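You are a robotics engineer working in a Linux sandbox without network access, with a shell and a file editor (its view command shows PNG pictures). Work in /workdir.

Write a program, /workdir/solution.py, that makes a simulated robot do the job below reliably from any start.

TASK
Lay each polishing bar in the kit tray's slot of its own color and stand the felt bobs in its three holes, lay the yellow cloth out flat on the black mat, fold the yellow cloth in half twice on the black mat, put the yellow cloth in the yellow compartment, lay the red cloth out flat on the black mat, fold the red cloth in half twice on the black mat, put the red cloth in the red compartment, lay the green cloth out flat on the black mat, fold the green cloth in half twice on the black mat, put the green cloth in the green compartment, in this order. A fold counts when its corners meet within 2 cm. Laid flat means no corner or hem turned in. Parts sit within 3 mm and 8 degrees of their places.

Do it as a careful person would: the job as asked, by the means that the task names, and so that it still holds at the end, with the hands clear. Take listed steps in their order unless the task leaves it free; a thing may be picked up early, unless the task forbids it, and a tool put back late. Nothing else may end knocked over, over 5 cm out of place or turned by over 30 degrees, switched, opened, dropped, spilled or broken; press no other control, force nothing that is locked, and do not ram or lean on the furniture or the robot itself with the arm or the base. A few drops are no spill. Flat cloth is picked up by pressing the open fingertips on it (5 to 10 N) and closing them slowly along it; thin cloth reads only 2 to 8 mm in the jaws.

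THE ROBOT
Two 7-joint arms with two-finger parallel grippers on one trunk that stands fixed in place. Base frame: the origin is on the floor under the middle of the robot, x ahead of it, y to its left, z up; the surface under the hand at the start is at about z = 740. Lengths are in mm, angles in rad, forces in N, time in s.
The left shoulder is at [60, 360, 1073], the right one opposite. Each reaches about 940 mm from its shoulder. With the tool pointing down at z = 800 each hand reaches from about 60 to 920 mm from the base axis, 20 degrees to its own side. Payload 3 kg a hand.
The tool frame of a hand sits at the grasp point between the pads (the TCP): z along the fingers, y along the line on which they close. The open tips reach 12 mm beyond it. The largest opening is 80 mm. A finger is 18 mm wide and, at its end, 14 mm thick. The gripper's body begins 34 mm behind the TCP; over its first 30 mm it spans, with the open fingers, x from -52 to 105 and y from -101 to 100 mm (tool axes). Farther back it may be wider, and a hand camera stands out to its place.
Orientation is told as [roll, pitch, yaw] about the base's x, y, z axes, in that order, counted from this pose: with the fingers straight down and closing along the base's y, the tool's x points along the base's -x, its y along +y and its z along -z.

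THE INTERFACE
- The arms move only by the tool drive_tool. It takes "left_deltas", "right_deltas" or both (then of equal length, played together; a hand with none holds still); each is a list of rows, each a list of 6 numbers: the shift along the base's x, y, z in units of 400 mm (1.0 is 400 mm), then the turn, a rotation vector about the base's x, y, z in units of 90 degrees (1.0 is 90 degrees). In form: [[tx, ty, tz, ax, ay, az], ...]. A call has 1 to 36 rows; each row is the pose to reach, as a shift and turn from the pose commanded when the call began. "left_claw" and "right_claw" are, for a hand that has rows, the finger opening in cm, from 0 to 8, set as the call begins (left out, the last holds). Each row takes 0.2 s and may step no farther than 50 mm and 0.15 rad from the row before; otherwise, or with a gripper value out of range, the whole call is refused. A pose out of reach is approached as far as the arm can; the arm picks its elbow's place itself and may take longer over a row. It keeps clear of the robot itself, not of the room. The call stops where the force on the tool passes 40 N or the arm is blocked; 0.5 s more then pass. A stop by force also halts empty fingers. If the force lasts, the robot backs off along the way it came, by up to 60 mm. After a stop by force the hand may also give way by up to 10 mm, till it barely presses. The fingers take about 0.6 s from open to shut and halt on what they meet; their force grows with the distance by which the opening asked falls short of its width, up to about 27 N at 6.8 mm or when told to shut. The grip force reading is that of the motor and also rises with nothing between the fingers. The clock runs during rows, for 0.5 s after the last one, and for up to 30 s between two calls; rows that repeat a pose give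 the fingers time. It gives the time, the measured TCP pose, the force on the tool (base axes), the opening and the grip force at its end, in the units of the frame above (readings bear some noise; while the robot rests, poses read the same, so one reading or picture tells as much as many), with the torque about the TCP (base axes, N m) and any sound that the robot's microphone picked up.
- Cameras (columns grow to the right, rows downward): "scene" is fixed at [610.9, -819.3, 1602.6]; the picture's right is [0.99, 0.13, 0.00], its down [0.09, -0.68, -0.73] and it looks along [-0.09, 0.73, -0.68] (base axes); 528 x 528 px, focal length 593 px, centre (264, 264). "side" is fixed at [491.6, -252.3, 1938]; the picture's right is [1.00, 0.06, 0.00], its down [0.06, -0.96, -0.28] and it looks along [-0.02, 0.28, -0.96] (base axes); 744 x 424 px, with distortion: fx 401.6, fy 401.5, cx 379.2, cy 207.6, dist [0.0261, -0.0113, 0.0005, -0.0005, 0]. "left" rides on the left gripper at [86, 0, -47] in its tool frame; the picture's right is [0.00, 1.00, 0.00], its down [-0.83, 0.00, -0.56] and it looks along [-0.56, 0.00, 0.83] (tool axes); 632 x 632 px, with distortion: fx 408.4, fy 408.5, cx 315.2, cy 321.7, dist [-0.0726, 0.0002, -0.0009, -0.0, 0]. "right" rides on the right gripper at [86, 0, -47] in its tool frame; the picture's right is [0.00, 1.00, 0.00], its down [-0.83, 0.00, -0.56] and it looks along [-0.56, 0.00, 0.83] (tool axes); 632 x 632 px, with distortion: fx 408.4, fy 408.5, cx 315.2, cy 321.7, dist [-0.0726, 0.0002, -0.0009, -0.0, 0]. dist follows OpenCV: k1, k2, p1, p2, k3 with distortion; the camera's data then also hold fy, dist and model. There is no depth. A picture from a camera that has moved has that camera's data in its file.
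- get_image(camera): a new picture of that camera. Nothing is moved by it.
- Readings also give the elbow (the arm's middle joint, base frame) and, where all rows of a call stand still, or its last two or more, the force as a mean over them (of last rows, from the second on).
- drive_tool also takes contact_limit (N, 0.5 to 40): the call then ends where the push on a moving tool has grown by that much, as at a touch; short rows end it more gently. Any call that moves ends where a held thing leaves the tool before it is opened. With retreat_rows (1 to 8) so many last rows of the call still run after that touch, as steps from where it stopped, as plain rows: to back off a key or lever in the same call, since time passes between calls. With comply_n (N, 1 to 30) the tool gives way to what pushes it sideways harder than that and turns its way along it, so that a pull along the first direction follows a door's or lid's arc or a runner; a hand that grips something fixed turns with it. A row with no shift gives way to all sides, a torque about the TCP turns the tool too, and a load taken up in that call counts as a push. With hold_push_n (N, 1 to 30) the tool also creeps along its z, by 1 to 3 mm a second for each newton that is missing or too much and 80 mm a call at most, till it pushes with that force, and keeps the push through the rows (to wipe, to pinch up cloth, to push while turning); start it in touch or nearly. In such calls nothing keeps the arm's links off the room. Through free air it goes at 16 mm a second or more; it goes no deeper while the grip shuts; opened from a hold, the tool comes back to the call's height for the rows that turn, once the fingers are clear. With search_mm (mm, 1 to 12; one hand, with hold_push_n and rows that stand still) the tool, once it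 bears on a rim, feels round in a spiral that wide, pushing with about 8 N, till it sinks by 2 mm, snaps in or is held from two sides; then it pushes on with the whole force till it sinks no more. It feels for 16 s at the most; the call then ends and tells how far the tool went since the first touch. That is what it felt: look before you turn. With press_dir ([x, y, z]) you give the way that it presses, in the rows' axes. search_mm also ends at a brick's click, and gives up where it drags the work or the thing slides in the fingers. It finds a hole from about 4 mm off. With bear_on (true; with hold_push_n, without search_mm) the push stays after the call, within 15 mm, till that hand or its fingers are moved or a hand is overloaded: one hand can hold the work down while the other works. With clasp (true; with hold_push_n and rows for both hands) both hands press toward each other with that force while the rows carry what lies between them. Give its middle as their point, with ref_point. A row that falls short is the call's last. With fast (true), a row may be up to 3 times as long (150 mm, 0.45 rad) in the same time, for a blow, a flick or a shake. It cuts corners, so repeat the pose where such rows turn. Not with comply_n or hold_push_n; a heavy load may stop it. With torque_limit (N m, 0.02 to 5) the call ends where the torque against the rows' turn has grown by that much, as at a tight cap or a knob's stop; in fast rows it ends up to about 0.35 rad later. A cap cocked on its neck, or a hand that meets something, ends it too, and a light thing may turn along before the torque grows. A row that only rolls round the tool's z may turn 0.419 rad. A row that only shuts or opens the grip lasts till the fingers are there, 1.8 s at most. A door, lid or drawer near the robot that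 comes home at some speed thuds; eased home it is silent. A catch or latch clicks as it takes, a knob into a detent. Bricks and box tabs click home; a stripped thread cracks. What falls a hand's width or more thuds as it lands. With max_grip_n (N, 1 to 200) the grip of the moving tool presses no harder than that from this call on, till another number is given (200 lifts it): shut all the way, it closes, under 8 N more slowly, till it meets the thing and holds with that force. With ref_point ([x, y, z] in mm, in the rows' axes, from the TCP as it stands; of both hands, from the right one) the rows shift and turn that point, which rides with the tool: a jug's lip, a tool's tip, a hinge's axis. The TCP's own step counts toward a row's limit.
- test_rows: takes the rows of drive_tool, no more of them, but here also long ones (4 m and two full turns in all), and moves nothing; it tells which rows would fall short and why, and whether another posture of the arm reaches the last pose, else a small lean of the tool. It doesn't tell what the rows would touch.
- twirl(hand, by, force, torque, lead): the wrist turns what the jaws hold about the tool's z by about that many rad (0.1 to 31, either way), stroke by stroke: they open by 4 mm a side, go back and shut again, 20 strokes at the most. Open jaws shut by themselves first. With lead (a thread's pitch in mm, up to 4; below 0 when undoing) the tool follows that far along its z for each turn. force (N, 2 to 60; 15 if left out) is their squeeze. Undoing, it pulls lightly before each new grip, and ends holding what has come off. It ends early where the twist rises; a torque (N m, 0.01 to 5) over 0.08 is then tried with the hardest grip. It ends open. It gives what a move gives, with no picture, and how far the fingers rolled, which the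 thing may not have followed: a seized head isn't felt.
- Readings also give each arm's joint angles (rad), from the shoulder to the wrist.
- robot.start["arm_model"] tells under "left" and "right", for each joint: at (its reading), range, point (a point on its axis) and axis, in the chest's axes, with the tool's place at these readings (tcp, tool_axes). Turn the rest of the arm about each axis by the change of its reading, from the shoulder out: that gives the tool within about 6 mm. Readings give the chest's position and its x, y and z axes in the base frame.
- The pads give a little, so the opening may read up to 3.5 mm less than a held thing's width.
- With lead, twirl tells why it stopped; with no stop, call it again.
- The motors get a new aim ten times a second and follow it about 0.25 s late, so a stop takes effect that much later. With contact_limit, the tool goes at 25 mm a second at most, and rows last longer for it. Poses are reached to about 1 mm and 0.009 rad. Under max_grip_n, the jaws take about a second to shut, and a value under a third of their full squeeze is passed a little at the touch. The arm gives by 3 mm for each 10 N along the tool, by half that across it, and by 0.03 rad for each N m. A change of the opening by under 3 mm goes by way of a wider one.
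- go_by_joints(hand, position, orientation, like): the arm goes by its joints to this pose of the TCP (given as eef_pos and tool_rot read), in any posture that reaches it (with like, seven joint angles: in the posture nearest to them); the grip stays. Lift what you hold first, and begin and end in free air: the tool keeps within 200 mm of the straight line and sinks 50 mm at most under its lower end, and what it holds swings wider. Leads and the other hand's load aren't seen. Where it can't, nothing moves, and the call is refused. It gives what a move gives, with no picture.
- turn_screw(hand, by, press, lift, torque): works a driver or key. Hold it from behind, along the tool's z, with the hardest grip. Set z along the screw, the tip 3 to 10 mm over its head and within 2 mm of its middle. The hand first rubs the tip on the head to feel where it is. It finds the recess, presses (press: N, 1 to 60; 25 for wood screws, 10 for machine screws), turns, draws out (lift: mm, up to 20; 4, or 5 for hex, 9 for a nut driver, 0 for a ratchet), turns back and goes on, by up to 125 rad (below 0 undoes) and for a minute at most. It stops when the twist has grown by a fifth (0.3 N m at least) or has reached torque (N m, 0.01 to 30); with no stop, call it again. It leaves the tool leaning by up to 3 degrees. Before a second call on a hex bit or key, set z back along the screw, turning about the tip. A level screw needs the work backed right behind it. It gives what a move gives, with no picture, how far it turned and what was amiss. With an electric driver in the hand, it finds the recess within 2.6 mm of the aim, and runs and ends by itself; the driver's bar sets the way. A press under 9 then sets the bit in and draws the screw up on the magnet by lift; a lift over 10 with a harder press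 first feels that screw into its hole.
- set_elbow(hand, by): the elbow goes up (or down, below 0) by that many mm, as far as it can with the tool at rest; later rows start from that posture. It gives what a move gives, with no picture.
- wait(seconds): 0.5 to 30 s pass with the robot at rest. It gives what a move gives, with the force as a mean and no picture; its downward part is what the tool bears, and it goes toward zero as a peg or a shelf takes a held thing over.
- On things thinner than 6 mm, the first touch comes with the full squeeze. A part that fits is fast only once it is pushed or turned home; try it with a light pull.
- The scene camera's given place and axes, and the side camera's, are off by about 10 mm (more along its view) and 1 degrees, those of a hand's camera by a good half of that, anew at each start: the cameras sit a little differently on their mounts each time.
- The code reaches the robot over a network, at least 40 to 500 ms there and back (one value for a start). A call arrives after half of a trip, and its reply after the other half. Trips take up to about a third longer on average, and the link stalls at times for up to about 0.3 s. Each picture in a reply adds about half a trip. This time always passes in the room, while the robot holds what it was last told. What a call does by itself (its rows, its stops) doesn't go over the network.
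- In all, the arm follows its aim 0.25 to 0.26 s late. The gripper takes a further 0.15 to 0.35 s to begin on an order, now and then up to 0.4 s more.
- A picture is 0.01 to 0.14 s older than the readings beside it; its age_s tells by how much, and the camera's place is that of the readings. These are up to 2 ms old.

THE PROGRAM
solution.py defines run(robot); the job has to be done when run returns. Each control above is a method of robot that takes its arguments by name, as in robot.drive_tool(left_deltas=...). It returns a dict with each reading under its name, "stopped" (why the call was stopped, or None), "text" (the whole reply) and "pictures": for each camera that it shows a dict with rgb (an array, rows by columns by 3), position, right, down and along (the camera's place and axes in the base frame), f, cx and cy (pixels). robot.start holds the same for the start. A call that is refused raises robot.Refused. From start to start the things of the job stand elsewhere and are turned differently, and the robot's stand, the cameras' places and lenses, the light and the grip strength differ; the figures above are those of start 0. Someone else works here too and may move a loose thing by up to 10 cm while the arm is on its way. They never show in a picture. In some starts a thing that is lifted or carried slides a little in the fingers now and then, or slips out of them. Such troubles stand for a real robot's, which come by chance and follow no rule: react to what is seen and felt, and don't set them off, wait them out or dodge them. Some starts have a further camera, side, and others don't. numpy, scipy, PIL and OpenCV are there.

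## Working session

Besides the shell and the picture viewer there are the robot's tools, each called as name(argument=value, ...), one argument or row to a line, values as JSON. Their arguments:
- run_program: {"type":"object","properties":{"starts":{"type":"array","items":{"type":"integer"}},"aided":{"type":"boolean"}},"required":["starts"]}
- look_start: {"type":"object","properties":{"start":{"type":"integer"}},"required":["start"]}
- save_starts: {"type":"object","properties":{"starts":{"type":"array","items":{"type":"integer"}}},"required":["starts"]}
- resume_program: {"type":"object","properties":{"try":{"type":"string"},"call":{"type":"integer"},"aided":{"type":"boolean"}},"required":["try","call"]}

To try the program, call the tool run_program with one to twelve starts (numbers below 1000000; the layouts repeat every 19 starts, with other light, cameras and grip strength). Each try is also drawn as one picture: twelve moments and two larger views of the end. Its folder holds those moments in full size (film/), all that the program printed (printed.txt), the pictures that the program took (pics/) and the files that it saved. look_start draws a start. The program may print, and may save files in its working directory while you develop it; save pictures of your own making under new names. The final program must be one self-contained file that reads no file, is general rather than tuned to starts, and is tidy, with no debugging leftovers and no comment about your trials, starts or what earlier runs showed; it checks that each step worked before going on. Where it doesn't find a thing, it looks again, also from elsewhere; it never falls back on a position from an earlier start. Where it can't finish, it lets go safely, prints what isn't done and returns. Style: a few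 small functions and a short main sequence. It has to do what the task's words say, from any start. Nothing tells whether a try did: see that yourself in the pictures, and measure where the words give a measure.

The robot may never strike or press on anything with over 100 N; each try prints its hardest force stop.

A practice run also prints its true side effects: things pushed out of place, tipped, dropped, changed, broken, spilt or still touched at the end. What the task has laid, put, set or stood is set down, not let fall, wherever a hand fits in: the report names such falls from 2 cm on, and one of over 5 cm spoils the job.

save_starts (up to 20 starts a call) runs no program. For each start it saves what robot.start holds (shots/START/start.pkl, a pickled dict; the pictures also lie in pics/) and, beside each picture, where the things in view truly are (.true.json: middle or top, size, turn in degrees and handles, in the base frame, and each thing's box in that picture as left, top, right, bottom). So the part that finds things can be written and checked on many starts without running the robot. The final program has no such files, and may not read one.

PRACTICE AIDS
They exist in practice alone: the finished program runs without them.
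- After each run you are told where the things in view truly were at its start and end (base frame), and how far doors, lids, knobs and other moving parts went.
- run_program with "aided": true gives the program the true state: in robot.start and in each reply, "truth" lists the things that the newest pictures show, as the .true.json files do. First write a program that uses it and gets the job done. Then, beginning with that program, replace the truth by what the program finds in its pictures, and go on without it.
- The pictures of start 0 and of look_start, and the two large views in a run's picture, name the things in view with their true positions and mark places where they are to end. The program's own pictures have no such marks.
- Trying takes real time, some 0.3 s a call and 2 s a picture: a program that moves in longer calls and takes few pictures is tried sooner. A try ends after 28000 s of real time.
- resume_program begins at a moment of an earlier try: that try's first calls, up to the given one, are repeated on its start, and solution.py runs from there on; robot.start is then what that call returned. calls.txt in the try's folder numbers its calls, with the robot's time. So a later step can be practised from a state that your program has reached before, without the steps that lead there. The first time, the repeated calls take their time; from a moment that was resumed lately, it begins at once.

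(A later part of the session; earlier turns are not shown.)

View /workdir/tmp/m.png

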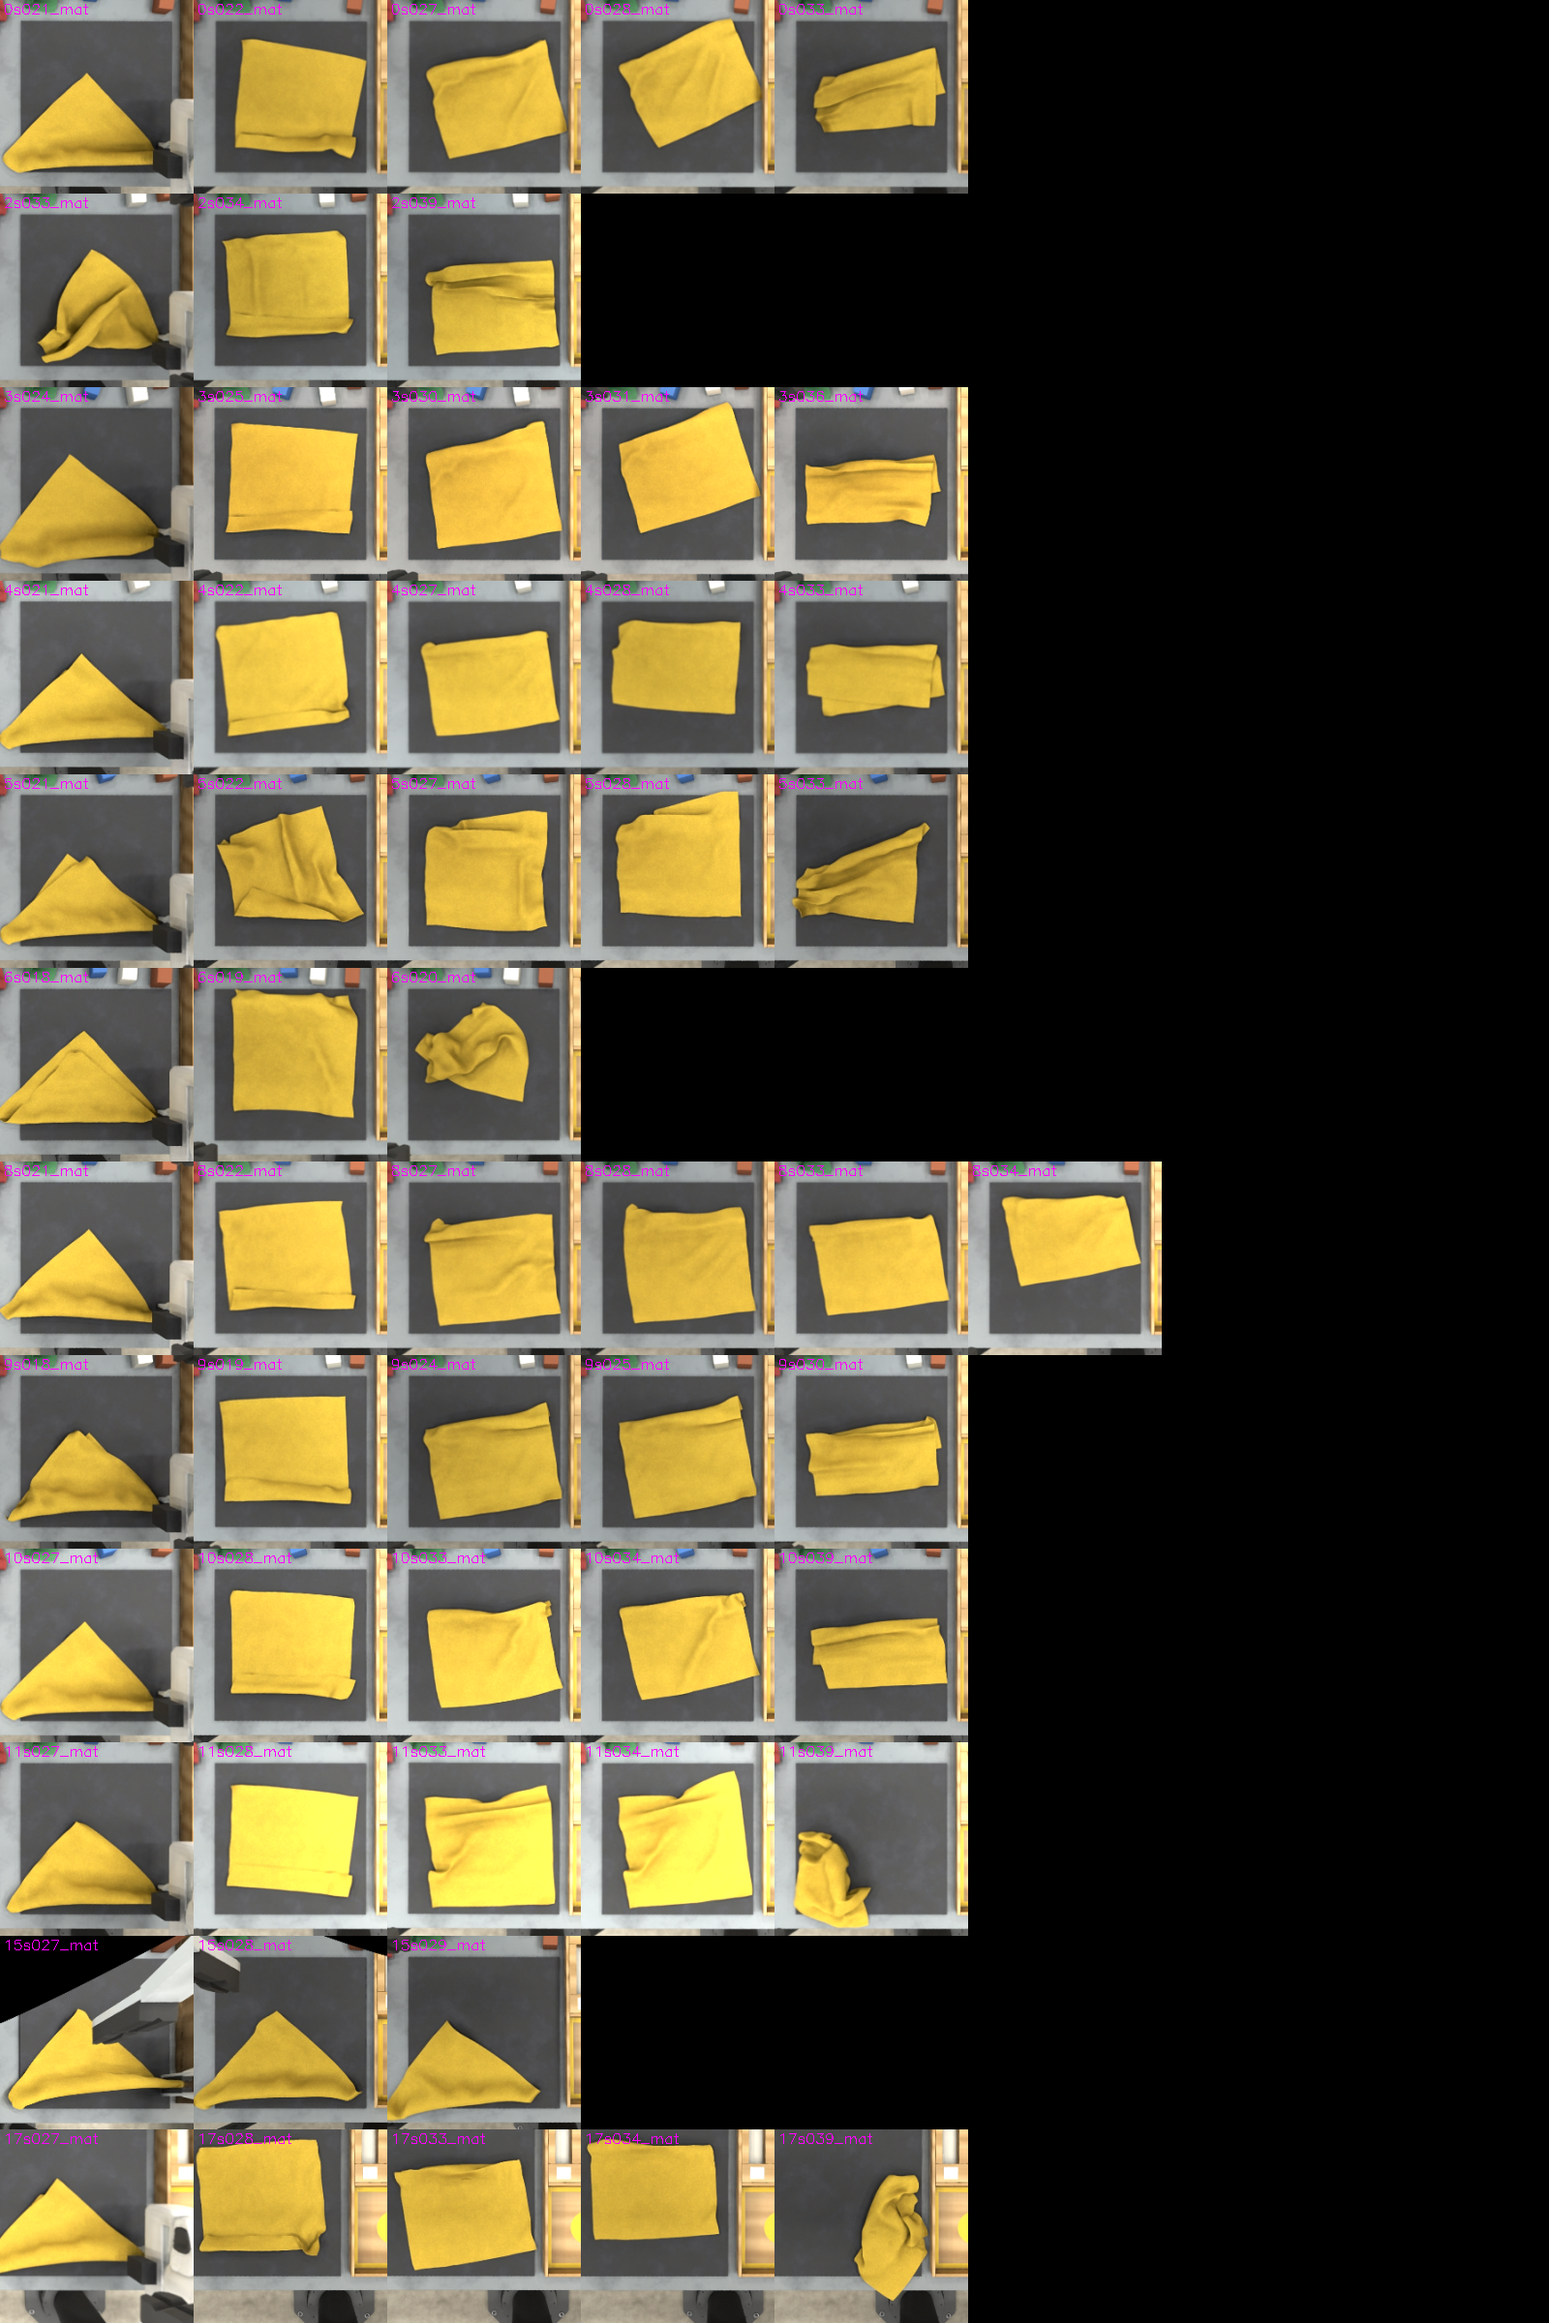

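```bash
cd /workdir && ls && cat build.sh && wc -l src/*.py exp/e9.py dev.py off.py && cat src/a_core.py
```

```text
__pycache__
base.py
build.sh
dev.py
exp
mont.py
off.py
old
pics
py
runs
shots
solution.py
src
start0
tmp
#!/bin/bash
# build.sh EXPERIMENT.py -> solution.py with dev helpers;  build.sh -> final
cd /workdir
if [ -z "$1" ]; then cat src/[a-z]_*.py > solution.py; else cat src/[a-y]_*.py dev.py "$1" > solution.py; fi
python3 -m py_compile solution.py && wc -l solution.py
  288 src/a_core.py
   92 src/b_mat.py
  131 src/c_parts.py
  328 src/d_spread.py
  100 exp/e9.py
   40 dev.py
   30 off.py
 1009 total
"""Pack a polishing kit: bars into slots, bobs into holes, three cloths spread, folded and put away."""
from itertools import combinations, product

import cv2
import numpy as np
from scipy.ndimage import gaussian_filter1d, map_coordinates
from scipy.optimize import least_squares
from scipy.signal import find_peaks
from scipy.spatial.distance import cdist
from scipy.spatial.transform import Rotation
from scipy.stats import siegelslopes

PI = np.pi
HANDS = ("left", "right")
SIDE = {"left": 1, "right": -1}
OTHER = {"left": "right", "right": "left"}
UP = np.array([0.0, 0.0, 1.0])
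TIP = 12.0  # the fingertips reach this far beyond the TCP
COLOURS = {  # ranges of hue and saturation
    "white": (-120, 240, 0.0, 0.24), "blue": (200, 235, 0.3, 1.0), "brown": (11, 26, 0.35, 1.0),
    "yellow": (38.5, 66, 0.58, 1.0), "red": (-25, 10.5, 0.35, 1.0), "green": (100, 160, 0.22, 1.0),
}


class Trouble(Exception):
    """A step did not work."""


# ---------------------------------------------------------------- geometry

def vec(*values):
    return np.array(values, float)


def at(point, z):
    return vec(point[0], point[1], z)


def norm(v):
    return float(np.linalg.norm(v))


def unit(v):
    return v / max(norm(v), 1e-9)


def heading(angle):
    return vec(np.cos(angle), np.sin(angle), 0)


def bearing(v):
    return float(np.arctan2(v[1], v[0]))


def wrap(angle, period=2 * PI, about=0.0):
    return (angle - about + period / 2) % period - period / 2 + about


def spin(rotvec):
    return Rotation.from_rotvec(rotvec).as_matrix()


def tool(yaw=0.0, pitch=0.0, roll=0.0):
    """Tool axes as columns; with no angles the fingers point down and close along y."""
    return Rotation.from_euler("xyz", [roll, pitch, yaw]).as_matrix() @ np.diag([-1.0, 1.0, -1.0])


def outward(hand, turn=0.0, pitch=0.0):
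    """Tool axes with the camera on the hand's own side; pitch -pi/2 points it at the other hand."""
    return tool(-SIDE[hand] * PI / 2 + turn, pitch)


# ---------------------------------------------------------------- pictures

class Picture:
    """A hand camera's picture with its corrected pose and neutral colours."""

    def __init__(self, data, place, mount, gains):
        self.rgb = data["rgb"].astype(np.float32) * gains.astype(np.float32)
        self.lens = np.array([[data["f"], 0, data["cx"]], [0, data.get("fy", data["f"]), data["cy"]], [0, 0, 1.0]])
        self.dist = np.array(data.get("dist", np.zeros(5)), float)
        axes = np.column_stack([data["right"], data["down"], data["along"]])
        self.given = place, Rotation.from_matrix(axes).as_matrix()
        self.remount(mount)

    def remount(self, mount):
        self.eye = self.given[0] + self.given[1] @ mount[:3]
        self.axes = self.given[1] @ spin(mount[3:])

    def project(self, points):
        local = (np.asarray(points, float) - self.eye) @ self.axes
        depth = np.maximum(local[..., 2], 1e-3)
        x, y = np.clip(local[..., 0] / depth, -1.5, 1.5), np.clip(local[..., 1] / depth, -1.5, 1.5)
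        k1, k2, p1, p2, k3 = self.dist
        r2 = x * x + y * y
        radial = 1 + r2 * (k1 + r2 * (k2 + r2 * k3))
        u = x * radial + 2 * p1 * x * y + p2 * (r2 + 2 * x * x)
        v = y * radial + 2 * p2 * x * y + p1 * (r2 + 2 * y * y)
        return np.stack([u, v], -1) * np.diag(self.lens)[:2] + self.lens[:2, 2]

    def rays(self, pixels):
        flat = cv2.undistortPoints(np.asarray(pixels, float).reshape(-1, 1, 2), self.lens, self.dist)[:, 0]
        rays = np.column_stack([flat, np.ones(len(flat))]) @ self.axes.T
        return rays / np.linalg.norm(rays, axis=1, keepdims=True)

    def on_plane(self, pixels, z):
        rays = self.rays(pixels)
        return self.eye + rays * ((z - self.eye[2]) / rays[:, 2])[:, None]

    def sees(self, points, margin=2):
        pixels = self.project(points)
        return np.all((pixels > margin) & (pixels < vec(*self.rgb.shape[1::-1]) - 1 - margin), axis=-1)

    def sample(self, points):
        """Colours at a grid of points; black where the picture does not reach."""
        pixels = self.project(points).astype(np.float32)
        return cv2.remap(self.rgb, pixels[..., 0], pixels[..., 1], cv2.INTER_LINEAR)


class Plan:
    """A picture redrawn as seen from above, for things at the height of middle; rows run along x."""

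    def __init__(self, picture, middle, reach, cell=1.0):
        self.corner, self.cell = middle - vec(reach, reach, 0), cell
        steps = np.arange(0, 2 * reach, cell)
        self.points = self.corner + np.stack(np.meshgrid(steps, steps, [0.0], indexing="ij"), -1)[:, :, 0]
        self.rgb = picture.sample(self.points)
        self.seen = picture.sees(self.points)

    def place(self, pixels):
        """Base coordinates of (column, row) pixels."""
        pixels = np.asarray(pixels, float)
        return self.corner + self.cell * np.stack([pixels[..., 1], pixels[..., 0], 0 * pixels[..., 0]], -1)


def coloured(rgb, colour):
    """Brightness where the picture has this colour, zero elsewhere."""
    hue, saturation, value = cv2.split(cv2.cvtColor(cv2.GaussianBlur(rgb, (0, 0), 0.8), cv2.COLOR_RGB2HSV))
    hue = wrap(hue, 360, 60)
    first, last, palest, deepest = COLOURS[colour]
    return value * ((first <= hue) & (hue <= last) & (palest <= saturation) & (saturation <= deepest) & (value > 14))


def patches(mask, least=20):
    """The connected parts of a mask, largest first."""
    count, labels, stats, _ = cv2.connectedComponentsWithStats(mask.astype(np.uint8))
    order = sorted(range(1, count), key=lambda i: -stats[i, cv2.CC_STAT_AREA])
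    return [labels == i for i in order if stats[i, cv2.CC_STAT_AREA] >= least]


def outline(mask):
    contours, _ = cv2.findContours(mask.astype(np.uint8), cv2.RETR_EXTERNAL, cv2.CHAIN_APPROX_NONE)
    return max(contours, key=len)[:, 0].astype(float)


def grown(mask, size):
    return cv2.dilate(mask.astype(np.uint8), cv2.getStructuringElement(cv2.MORPH_ELLIPSE, (size | 1, size | 1))) > 0


def opened(mask, size):
    return grown(~grown(~mask, size), size)


def box_round(points):
    """Middle, length, width and bearing of the smallest rectangle round points on a level."""
    (x, y), (a, b), degrees = cv2.minAreaRect(points[:, :2].astype(np.float32))
    return vec(x, y, points[0, 2]), max(a, b), min(a, b), wrap(np.radians(degrees + (a < b) * 90), PI)


def faces(plan, colour, length, width, slack):
    """Middle and bearing of each evenly lit face of this colour and size, brightest first."""
    light, found = coloured(plan.rgb, colour), []
    peaks = cv2.GaussianBlur(light, (0, 0), 2.5 / plan.cell)
    for _ in range(25):
        spot = np.unravel_index(peaks.argmax(), peaks.shape)
        if peaks[spot] < 45:
            break
        for share in (0.88, 0.8):
            labels = cv2.connectedComponents(opened(light > share * peaks[spot], 5).astype(np.uint8))[1]
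            face = (labels == labels[spot]) & (labels > 0)
            if face.any():
                middle, long, short, yaw = box_round(plan.place(outline(face)))
                full = face.sum() * plan.cell ** 2 > 0.7 * long * short
                if full and max(abs(long - length), abs(short - width)) < slack:
                    found.append((middle, yaw))
                    break
        face[spot] = True
        peaks[grown(face, int(12 / plan.cell))] = 0
    return found


def meeting(eyes, rays):
    """The point nearest to all the rays, and its greatest distance from one of them."""
    across = [np.eye(3) - np.outer(ray, ray) for ray in rays]
    point = np.linalg.lstsq(sum(across), sum(a @ eye for a, eye in zip(across, eyes)), rcond=None)[0]
    return point, max(norm(a @ (point - eye)) for a, eye in zip(across, eyes))


# ---------------------------------------------------------------- the robot

class Rig:
    """The robot, driven by poses in the base frame, with calibrated hand cameras."""

    def __init__(self, robot):
        self.robot, self.state = robot, robot.start
        self.mount = {hand: np.zeros(6) for hand in HANDS}
        self.gains = {hand: np.ones(3) for hand in HANDS}
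        self.camera = {}
        for hand in HANDS:
            data, axes = robot.start["pictures"][hand], self.axes(hand)
            self.camera[hand] = (data["position"] - self.tcp(hand)) @ axes, data["along"] @ axes

    def tcp(self, hand):
        return vec(*self.state[hand + "_eef_pos"])

    def axes(self, hand):
        return tool(*self.state[hand + "_tool_rot"][::-1])

    def width(self, hand):
        return self.state[hand + "_width"]

    def force(self, hand):
        return vec(*self.state.get(hand + "_mean force", self.state[hand + "_wrist_force"]))

    def look(self, hand):
        place = self.tcp(hand) + self.axes(hand) @ self.camera[hand][0]
        return Picture(self.robot.get_image(camera=hand)["pictures"][hand], place, self.mount[hand], self.gains[hand])

    def wait(self, seconds):
        self.state = self.robot.wait(seconds=seconds)

    def viewpoint(self, hand, target, distance, axes):
        """The tool pose from which the hand's camera looks at target."""
        place, along = self.camera[hand]
        return target - axes @ (place + distance * along), axes

    def drive(self, rows, jaws=None, **options):
        """One call with rows of (shift in mm, turn in rad); tells why it was stopped, if it was."""
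        for hand, steps in rows.items():
            options[hand + "_deltas"] = (np.array(steps, float) / np.repeat([400, PI / 2], 3)).tolist()
            if jaws is not None:
                options[hand + "_claw"] = jaws / 10
        self.state = self.robot.drive_tool(**options)
        return self.state["stopped"]

    def stay(self, hands, rows=1, **options):
        return self.drive({hand: np.zeros((rows, 6)) for hand in hands}, **options)

    def follow(self, ways, step=45.0, ease=False, rest=0, **options):
        """Take each hand through its (point, axes) stations in step with the other; axes may be None."""
        paths = self.interpolate(ways, step, ease, rest)
        bases = {hand: (self.tcp(hand), self.axes(hand)) for hand in ways}
        for first in range(0, max(map(len, paths.values())), 36):
            parts = {hand: path[first:first + 36] for hand, path in paths.items()}
            rows = {hand: [[*(point - bases[hand][0]), *Rotation.from_matrix(axes @ bases[hand][1].T).as_rotvec()]
                           for point, axes in part] for hand, part in parts.items()}
            if self.drive(rows, **options):
                break
            bases = {hand: part[-1] for hand, part in parts.items()}
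        return self.state["stopped"]

    def interpolate(self, ways, step, ease, rest):
        count, legs = max(map(len, ways.values())), {}
        for hand, way in ways.items():
            point, axes, legs[hand] = self.tcp(hand), self.axes(hand), []
            for goal, goal_axes in list(way) + [way[-1]] * (count - len(way)):
                goal_axes = axes if goal_axes is None else goal_axes
                legs[hand].append((point, axes, goal - point, Rotation.from_matrix(goal_axes @ axes.T).as_rotvec()))
                point, axes = goal, goal_axes
        cost = np.max([[max(norm(leg[2]) / step, norm(leg[3]) / 0.14, 1e-6) for leg in legs[hand]] for hand in ways], 0)
        ticks = np.arange(int(np.ceil(cost.sum())) + 4 * ease)
        speed = np.minimum(np.minimum(ticks + 1, len(ticks) - ticks), 5 if ease else 1)
        progress = np.interp(np.cumsum(speed) / speed.sum() * cost.sum(), np.r_[0, np.cumsum(cost)], range(count + 1))
        paths = {hand: [] for hand in ways}
        for part in np.r_[progress, [count] * rest]:
            index = min(int(part), count - 1)
            for hand in ways:
                point, axes, shift, turn = legs[hand][index]
                paths[hand].append((point + (part - index) * shift, spin((part - index) * turn) @ axes))
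        return paths

    def move(self, ways, **options):
        """Like follow, for free air: being stopped is trouble."""
        if self.follow(ways, **options):
            raise Trouble(self.state["stopped"])

    def go(self, hand, point, axes=None, **options):
        self.move({hand: [(point, axes)]}, **options)
```

```bash
cd /workdir && cat src/d_spread.py
```

```text
# ---------------------------------------------------------------- seeing cloth

CLOTH, LAYER = 243.0, 1.4


class Cloth:
    """A cloth's outline as seen from above."""

    def __init__(self, plan, mask):
        self.plan, self.mask = plan, mask
        self.area = mask.sum() * plan.cell ** 2
        self.edge = gaussian_filter1d(plan.place(outline(mask)), 1.0, axis=0, mode="wrap")
        self.middle = plan.place(np.argwhere(mask).mean(axis=0)[::-1])

    def foothold(self, hand, yaws, merit):
        """The place of highest merit where both open fingers stand on the cloth, and the tool's yaw."""
        depth = cv2.distanceTransform(self.mask.astype(np.uint8), cv2.DIST_L2, 5)
        cells = np.argwhere(self.mask)[::5]
        points, options = self.plan.place(cells[:, ::-1]), []
        worth = merit(points) - 3 * np.maximum(overreach(hand, points) + 30, 0)
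        for yaw in yaws:
            reach = heading(yaw + PI / 2)[:2] * (PINCH / 2 + 7)
            footing = np.min([map_coordinates(depth, (cells + k * reach).T, order=0) for k in (-1, 0, 1)], axis=0)
            score = worth + 10 * np.minimum(footing - 8, 0)
            options.append((score.max(), points[score.argmax()], yaw))
        return max(options, key=lambda option: option[0])[1:]

    def yaw(self, about):
        return wrap(box_round(self.edge)[3], PI / 2, about)

    def corners(self, ahead):
        """The two corners on the side that faces ahead: the one to the left of that way, and the other."""
        return [self.edge[np.argmax(self.edge @ (ahead + side * np.cross(UP, ahead)))] for side in (1, -1)]

    def quadrangle(self, about):
        """Where the straight lines along the four sides cross, and how far the outline strays from them."""
        lines = []
        for side in range(4):
            out = heading(self.yaw(about) + side * PI / 2)
            a, b = self.corners(out)
            lines.append(self.rim((a + b) / 2, out, 0.38 * norm(a - b)))
        corners = np.array([at(np.linalg.solve([m[:2], n[:2]], [m @ p, n @ q]), p[2])
                            for (p, m), (q, n) in zip(lines, lines[1:] + lines[:1])])
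        stray = np.abs(np.max([(self.edge - p) @ n for p, n in lines], axis=0)).max()
        return corners, max(stray, cdist(corners, self.edge).min(axis=1).max())

    def rim(self, point, out, reach=30):
        """Where the outline that faces out passes point, and the way it faces there."""
        along = np.cross(UP, out)
        a, b = (self.edge - point) @ along, (self.edge - point) @ out
        near = (np.abs(a) < reach) & (np.abs(b) < 45)
        if near.sum() < reach:
            raise Trouble("the cloth's edge is not where it should be")
        slope, offset = siegelslopes(b[near], a[near])
        return point + offset * out, unit(out - slope * along)


def find_cloth(picture, colour, near, reach=300, cell=1.0):
    """The largest piece of this colour round near that is no mere mark, or None."""
    plan = Plan(picture, near, reach, cell)
    mask = ~opened(~(coloured(plan.rgb, colour) > 0), 7)
    parts = patches(opened(mask, 3), 5000)
    return Cloth(plan, parts[0]) if parts else None


def view_mat(rig, mat, colour, hand="right"):
    """The cloth on the mat as this hand sees it."""
    if hand == "right":
        take_over(rig, hand)
    travel(rig, hand, *rig.viewpoint(hand, mat, 400, outward(hand, 0, 0.3)), jaws=80, rest=1)
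    cloth = find_cloth(rig.look(hand), colour, mat + 2 * UP)
    if not cloth:
        raise Trouble("the cloth is not on the mat")
    log('CLOTH area %.3f' % (cloth.area / CLOTH ** 2), *box_round(cloth.edge))
    return cloth


# ---------------------------------------------------------------- handling cloth

PINCH = 48.0  # the jaws' opening before a pinch
SKEW = 0.1  # a flat cloth is turned this far, so that the arms pass each other when they hold it crosswise
TUCK = -0.06  # this lean keeps the right hand's camera above the filled tray
INSET = 14.0  # a hem is pinched this far from its ends


def pair(middle, yaw, span, lean=0.0):
    """Poses of the hands side by side, closing along yaw and leaning apart."""
    return {hand: (middle + SIDE[hand] * span / 2 * heading(yaw + PI / 2), outward(hand, yaw, -lean)) for hand in HANDS}


def stand(axes, opening):
    """How high the TCP is when the lowest edge of a finger touches a level."""
    return np.abs(axes[2]) @ vec(9, opening / 2 + 14, TIP)


def press(rig, hands, force):
    for _ in range(3):
        if not rig.stay(hands, 3, hold_push_n=force):
            return


def touch(rig, holds, surface, opening, force):
    """Set each hand's fingers down at its (point, axes) and press."""
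    low = {hand: (at(point, surface + stand(axes, opening)), axes) for hand, (point, axes) in holds.items()}
    ways = {hand: [(point + 11 * UP, axes)] for hand, (point, axes) in low.items()}
    for hand in sorted(holds, reverse=True):
        point, axes = low[hand]
        if norm((rig.tcp(hand) - point)[:2]) > 50:
            travel(rig, hand, point + 70 * UP, axes, point[2] + 70, jaws=opening)
        elif abs(rig.width(hand) - opening) > 20:
            rig.stay([hand], jaws=opening)
    rig.move(ways, jaws=opening, rest=1)
    if any(norm(rig.tcp(hand) - way[-1][0]) > 8 for hand, way in ways.items()):
        raise Trouble("the hands do not get to the cloth")
    rig.follow({hand: [(point + 4 * UP, axes)] for hand, (point, axes) in low.items()}, step=5, rest=1)
    rig.follow({hand: [(point + 0.5 * UP, axes)] for hand, (point, axes) in low.items()}, step=1.5)
    press(rig, holds, force)


def slide(rig, goals, force, step=5):
    """Push the pressing fingers to each hand's (point, axes), taking the cloth along."""
    for _ in range(5):
        ways = {}
        for hand, (point, axes) in goals.items():
            rise = stand(axes, rig.width(hand)) - stand(rig.axes(hand), rig.width(hand))
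            goal = at(point, rig.tcp(hand)[2] + rise)
            ways[hand] = [(at(rig.tcp(hand) + 0.25 * (goal - rig.tcp(hand)), goal[2]), axes), (goal, axes)]
        if not rig.follow(ways, step=step, hold_push_n=force):
            return
        press(rig, goals, force)


def lift(rig, hands, height):
    rig.follow({hand: [(rig.tcp(hand) + height * UP, None)] for hand in hands}, step=20)


def pinch(rig, holds, surface, force=7):
    """Press open fingers on the cloth at each hand's (point, axes) and close them along it."""
    for opening in (PINCH, PINCH + 6, PINCH + 12):
        touch(rig, holds, surface, opening, force)
        for _ in range(3):
            if not rig.stay(holds, jaws=0, hold_push_n=force):
                break
            press(rig, holds, force)
        log('PINCH', opening, [(h[0], rig.width(h)) for h in holds])
        holds = {hand: pose for hand, pose in holds.items() if rig.width(hand) < 1.1}
        if not holds:
            return
        lift(rig, holds, 12)
    raise Trouble("the fingers missed the cloth")


def let_go(rig, hands, sweep=np.zeros(3)):
    """Open the fingers, brush the pinched ridge over, and lift the hands."""
    rig.stay(hands, jaws=40)
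    rig.move({hand: [(rig.tcp(hand) + sweep, None), (rig.tcp(hand) + 1.3 * sweep + 20 * UP, None),
                     (rig.tcp(hand) + 1.3 * sweep + 90 * UP, None)] for hand in hands}, step=20)


def held_span(rig):
    return norm((rig.tcp("left") - rig.tcp("right"))[:2])


def hang(rig, middle, yaw, span, lean=0.0):
    """Lift what both hands hold and carry it, turning as one, until it hangs from middle."""
    left, right = rig.tcp("left"), rig.tcp("right")
    first = np.r_[at((left + right) / 2, max(left[2], right[2], middle[2] - 60)), bearing(left - right) - PI / 2, held_span(rig)]
    stations = [pair(row[:3], *row[3:], lean)
                for row in np.linspace(first, np.r_[middle, yaw, span], 2 + int(abs(yaw - first[3]) / 0.3))[1:]]
    rig.move({hand: [(at(rig.tcp(hand), first[2]), None)] + [poses[hand] for poses in stations] for hand in HANDS},
             step=35, ease=True, rest=2)
    if min(map(rig.width, HANDS)) < 0.6:
        raise Trouble("the cloth slipped out of the fingers")


def pull_taut(rig, most):
    """Draw the left hand away until the cloth between the hands is just tight; gives their distance."""
    line = unit(at(rig.tcp("left") - rig.tcp("right"), 0))
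    was = held_span(rig)
    st = rig.follow({"left": [(rig.tcp("left") + most * line, None)]}, step=2, contact_limit=3)
    log('TAUT', was, held_span(rig), bool(st))
    return held_span(rig) - 3


def lay(rig, tail, yaw, forward, span, depth, lean=0.0, slack=0.0, ending=((-18, 48), (14, 18))):
    """Let the cloth hang that deep between the hands and lay it from tail on, forward (1) or backward (-1) along yaw.

    The ending's stations give the hands' way from where the cloth would end, and their height.
    """
    ahead = forward * heading(yaw)
    hang(rig, tail - 15 * ahead + (depth + 75) * UP, yaw, span, lean)
    if slack:
        span = pull_taut(rig, slack)
    stations = [pair(tail + (depth + TIP) * UP, yaw, span, lean)]
    stations += [pair(tail + (depth + along) * ahead + up * UP, yaw, span, lean) for along, up in ending]
    rig.move({hand: [poses[hand] for poses in stations] for hand in HANDS}, step=20, ease=True)
    return ahead, span


# ---------------------------------------------------------------- spreading a cloth

HANG_HEIGHT = 530.0  # above the mat


def watching(hand, apex, turn):
    """The pose from which a hand's camera looks level at a cloth that hangs from apex."""
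    axes = outward(hand, -SIDE[hand] * turn, 0.6 - PI / 2)
    return apex - 300 * (unit(at(axes[:, 2], 0)) + UP), axes


def tip_rays(picture, colour, apex):
    """Rays to the three lowest tips in the outline of the cloth that hangs from apex."""
    parts = patches(opened(coloured(picture.rgb, colour) > 0, 3), 400)
    if not parts:
        raise Trouble("no cloth hangs from the hand")
    axis = picture.project(apex - np.outer(np.arange(40, 260, 20), UP))
    rays = picture.rays(min(map(outline, parts), key=lambda edge: cdist(axis, edge).min(axis=1).mean()))
    facing = unit(at(apex - picture.eye, 0))
    drop = -rays[:, 2] * ((apex - picture.eye) @ facing) / (rays @ facing)
    rays, drop = np.roll(rays, -drop.argmin(), axis=0), gaussian_filter1d(np.roll(drop, -drop.argmin()), 2)
    return rays[sorted(find_peaks(drop, prominence=2)[0], key=lambda i: -drop[i])[:3]]


def lowest_tip(rig, holder, colour):
    """The lowest tip of the hanging cloth on which three pictures from the free hand agree."""
    free, apex, pictures = OTHER[holder], rig.tcp(holder), []
    for turn in (0.45, -0.3, 0.07):
        rig.go(free, *watching(free, apex, turn), jaws=80, rest=1)
        pictures.append(rig.look(free))
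    eyes = [picture.eye for picture in pictures]
    tips = [meeting(eyes, rays) for rays in product(*(tip_rays(picture, colour, apex) for picture in pictures))]
    tips = [(point, miss) for point, miss in tips if norm((point - apex)[:2]) < 150 and norm(point - apex) < 370]
    if not tips:
        raise Trouble("the hanging cloth shows no tip")
    return min(tips, key=lambda tip: tip[0][2] + 6 * tip[1])[0]


def catch(rig, holder, colour):
    """Take the lowest tip of the hanging cloth with the free hand; gives the length between the hands."""
    free, apex = OTHER[holder], rig.tcp(holder)
    aside, level = vec(0, SIDE[free], 0), outward(free, 0, -PI / 2)
    for _ in range(3):
        goal = lowest_tip(rig, holder, colour) + 12 * UP
        log('TIP', goal - apex)
        rig.go(free, goal + 110 * aside, level, jaws=70, rest=1)
        rig.go(free, goal, step=35)
        rig.stay([free], jaws=0)
        if rig.width(free) > 0.6:
            return norm(goal - apex)
        rig.go(free, goal + 110 * aside, jaws=70)
    raise Trouble("the fingers missed the hanging cloth")


def hand_over(rig, holder, apex, length):
    """Bring the caught tip up to apex and let the holder go."""
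    free, mirror, slack = OTHER[holder], vec(1, SIDE[holder], 1), np.clip(0.7 * length, 150, 200)
    rig.move({free: [(apex + mirror * vec(0, -90, -220), outward(free, 0, -0.8)),
                     (apex + mirror * vec(0, -20, -110), outward(free))],
              holder: [(apex + mirror * vec(0, slack - 120, -80), None),
                       (apex + mirror * vec(0, slack - 20, -150), outward(holder, 0, -0.7))]}, ease=True)
    rig.stay([holder], jaws=70)
    rig.move({free: [(apex, outward(free))], holder: [watching(holder, apex, 0.45)]}, ease=True)


def take_diagonal(rig, mat, colour, cloth):
    """Pick the cloth up anyhow and pass it from hand to hand until they hold opposite corners; gives their distance."""
    point, yaw = cloth.foothold("left", np.linspace(-1.2, 0.9, 8), lambda p: np.linalg.norm(p - cloth.middle, axis=1))
    take_over(rig, "left")
    pinch(rig, {"left": (point, tool(yaw))}, mat[2])
    apex, holder = mat + vec(-10, -30, HANG_HEIGHT), "left"
    rig.move({"left": [(at(point, mat[2] + 340), None), (apex, outward("left"))],
              "right": [watching("right", apex, 0.45)]}, ease=True)
    length = catch(rig, holder, colour)
    for _ in range(4):
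        hand_over(rig, holder, apex, length)
        holder = OTHER[holder]
        length = catch(rig, holder, colour)
        log('LEN', length)
        if length > 280:
            break
    return length + 15


def open_up(rig, mat, colour, span):
    """Lay the cloth, held by opposite corners, as a triangle; take its tip instead of one and lay it as a square."""
    middle = mat + vec(100, span / 2 - 125, 0)
    rig.move({hand: [pose] for hand, pose in pair(middle + 330 * UP, 0, span).items()}, ease=True)
    let_go(rig, ["left"], 20 * lay(rig, middle - vec(12, 0, 0), 0, -1, span, 178)[0])
    cloth, held = view_mat(rig, mat, colour, "left"), at(rig.tcp("right"), mat[2] + 2)
    tip = max(cloth.edge, key=lambda p: p[0] - 0.5 * abs(norm(p - held) - 235))
    hem = unit(held - tip)
    inward = np.cross(UP, hem) * np.sign(np.cross(UP, hem) @ (cloth.middle - tip))
    pinch(rig, {"left": (tip + 36 * inward + 20 * hem, outward("left", wrap(bearing(inward), PI)))}, mat[2])
    lay(rig, mat + vec(143, -10, 0), 0, -1, 208, 200, slack=30, ending=((0, 48), (18, 24)))
    let_go(rig, HANDS)


def far_hem(cloth, back):
    """Where the hands hold the far hem, that far behind it, and their yaw."""
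    ends = cloth.corners(heading(cloth.yaw(0)))
    yaw = bearing(ends[0] - ends[1]) - PI / 2
    return {hand: end - back * heading(yaw) - SIDE[hand] * INSET * heading(yaw + PI / 2) for hand, end in zip(HANDS, ends)}, yaw


def draw_out(rig, mat, points, goals):
    """Press each hand's shut fingers on the cloth at its point and draw it to its goal."""
    touch(rig, {hand: (point, outward(hand, SKEW, -TUCK)) for hand, point in points.items()}, mat[2], 4, 4)
    slide(rig, goals, 4)
    lift(rig, points, 40)


def lay_flat(rig, mat, cloth, tab=30.0, back=22.0):
    """Pinch the cloth a tab's length behind its far hem, lay it anew, undo the pinch and draw the tab out."""
    points, yaw = far_hem(cloth, tab + PINCH / 2)
    pinch(rig, {hand: (point, outward(hand, yaw, -TUCK)) for hand, point in points.items()}, mat[2])
    middle, ahead = mat + vec(10, -10, 0), heading(SKEW)
    run_up = min(160, middle[0] - 308)
    drag = run_up - CLOTH / 2 - 10
    _, span = lay(rig, middle - run_up * ahead, SKEW, 1, held_span(rig) - 4, CLOTH - tab - PINCH, TUCK,
                  slack=24, ending=((drag, tab + TIP + 4), (drag - back, 17)))
    for h in HANDS: rig.look(h)
    press(rig, HANDS, 4)
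    rig.stay(HANDS, jaws=80, hold_push_n=4)
    lift(rig, HANDS, 45)
    for h in HANDS: rig.look(h)
    draw_out(rig, mat, {hand: rig.tcp(hand) + 36 * ahead for hand in HANDS}, pair(middle + (CLOTH / 2 - tab) * ahead, SKEW, span + 3, TUCK))
```

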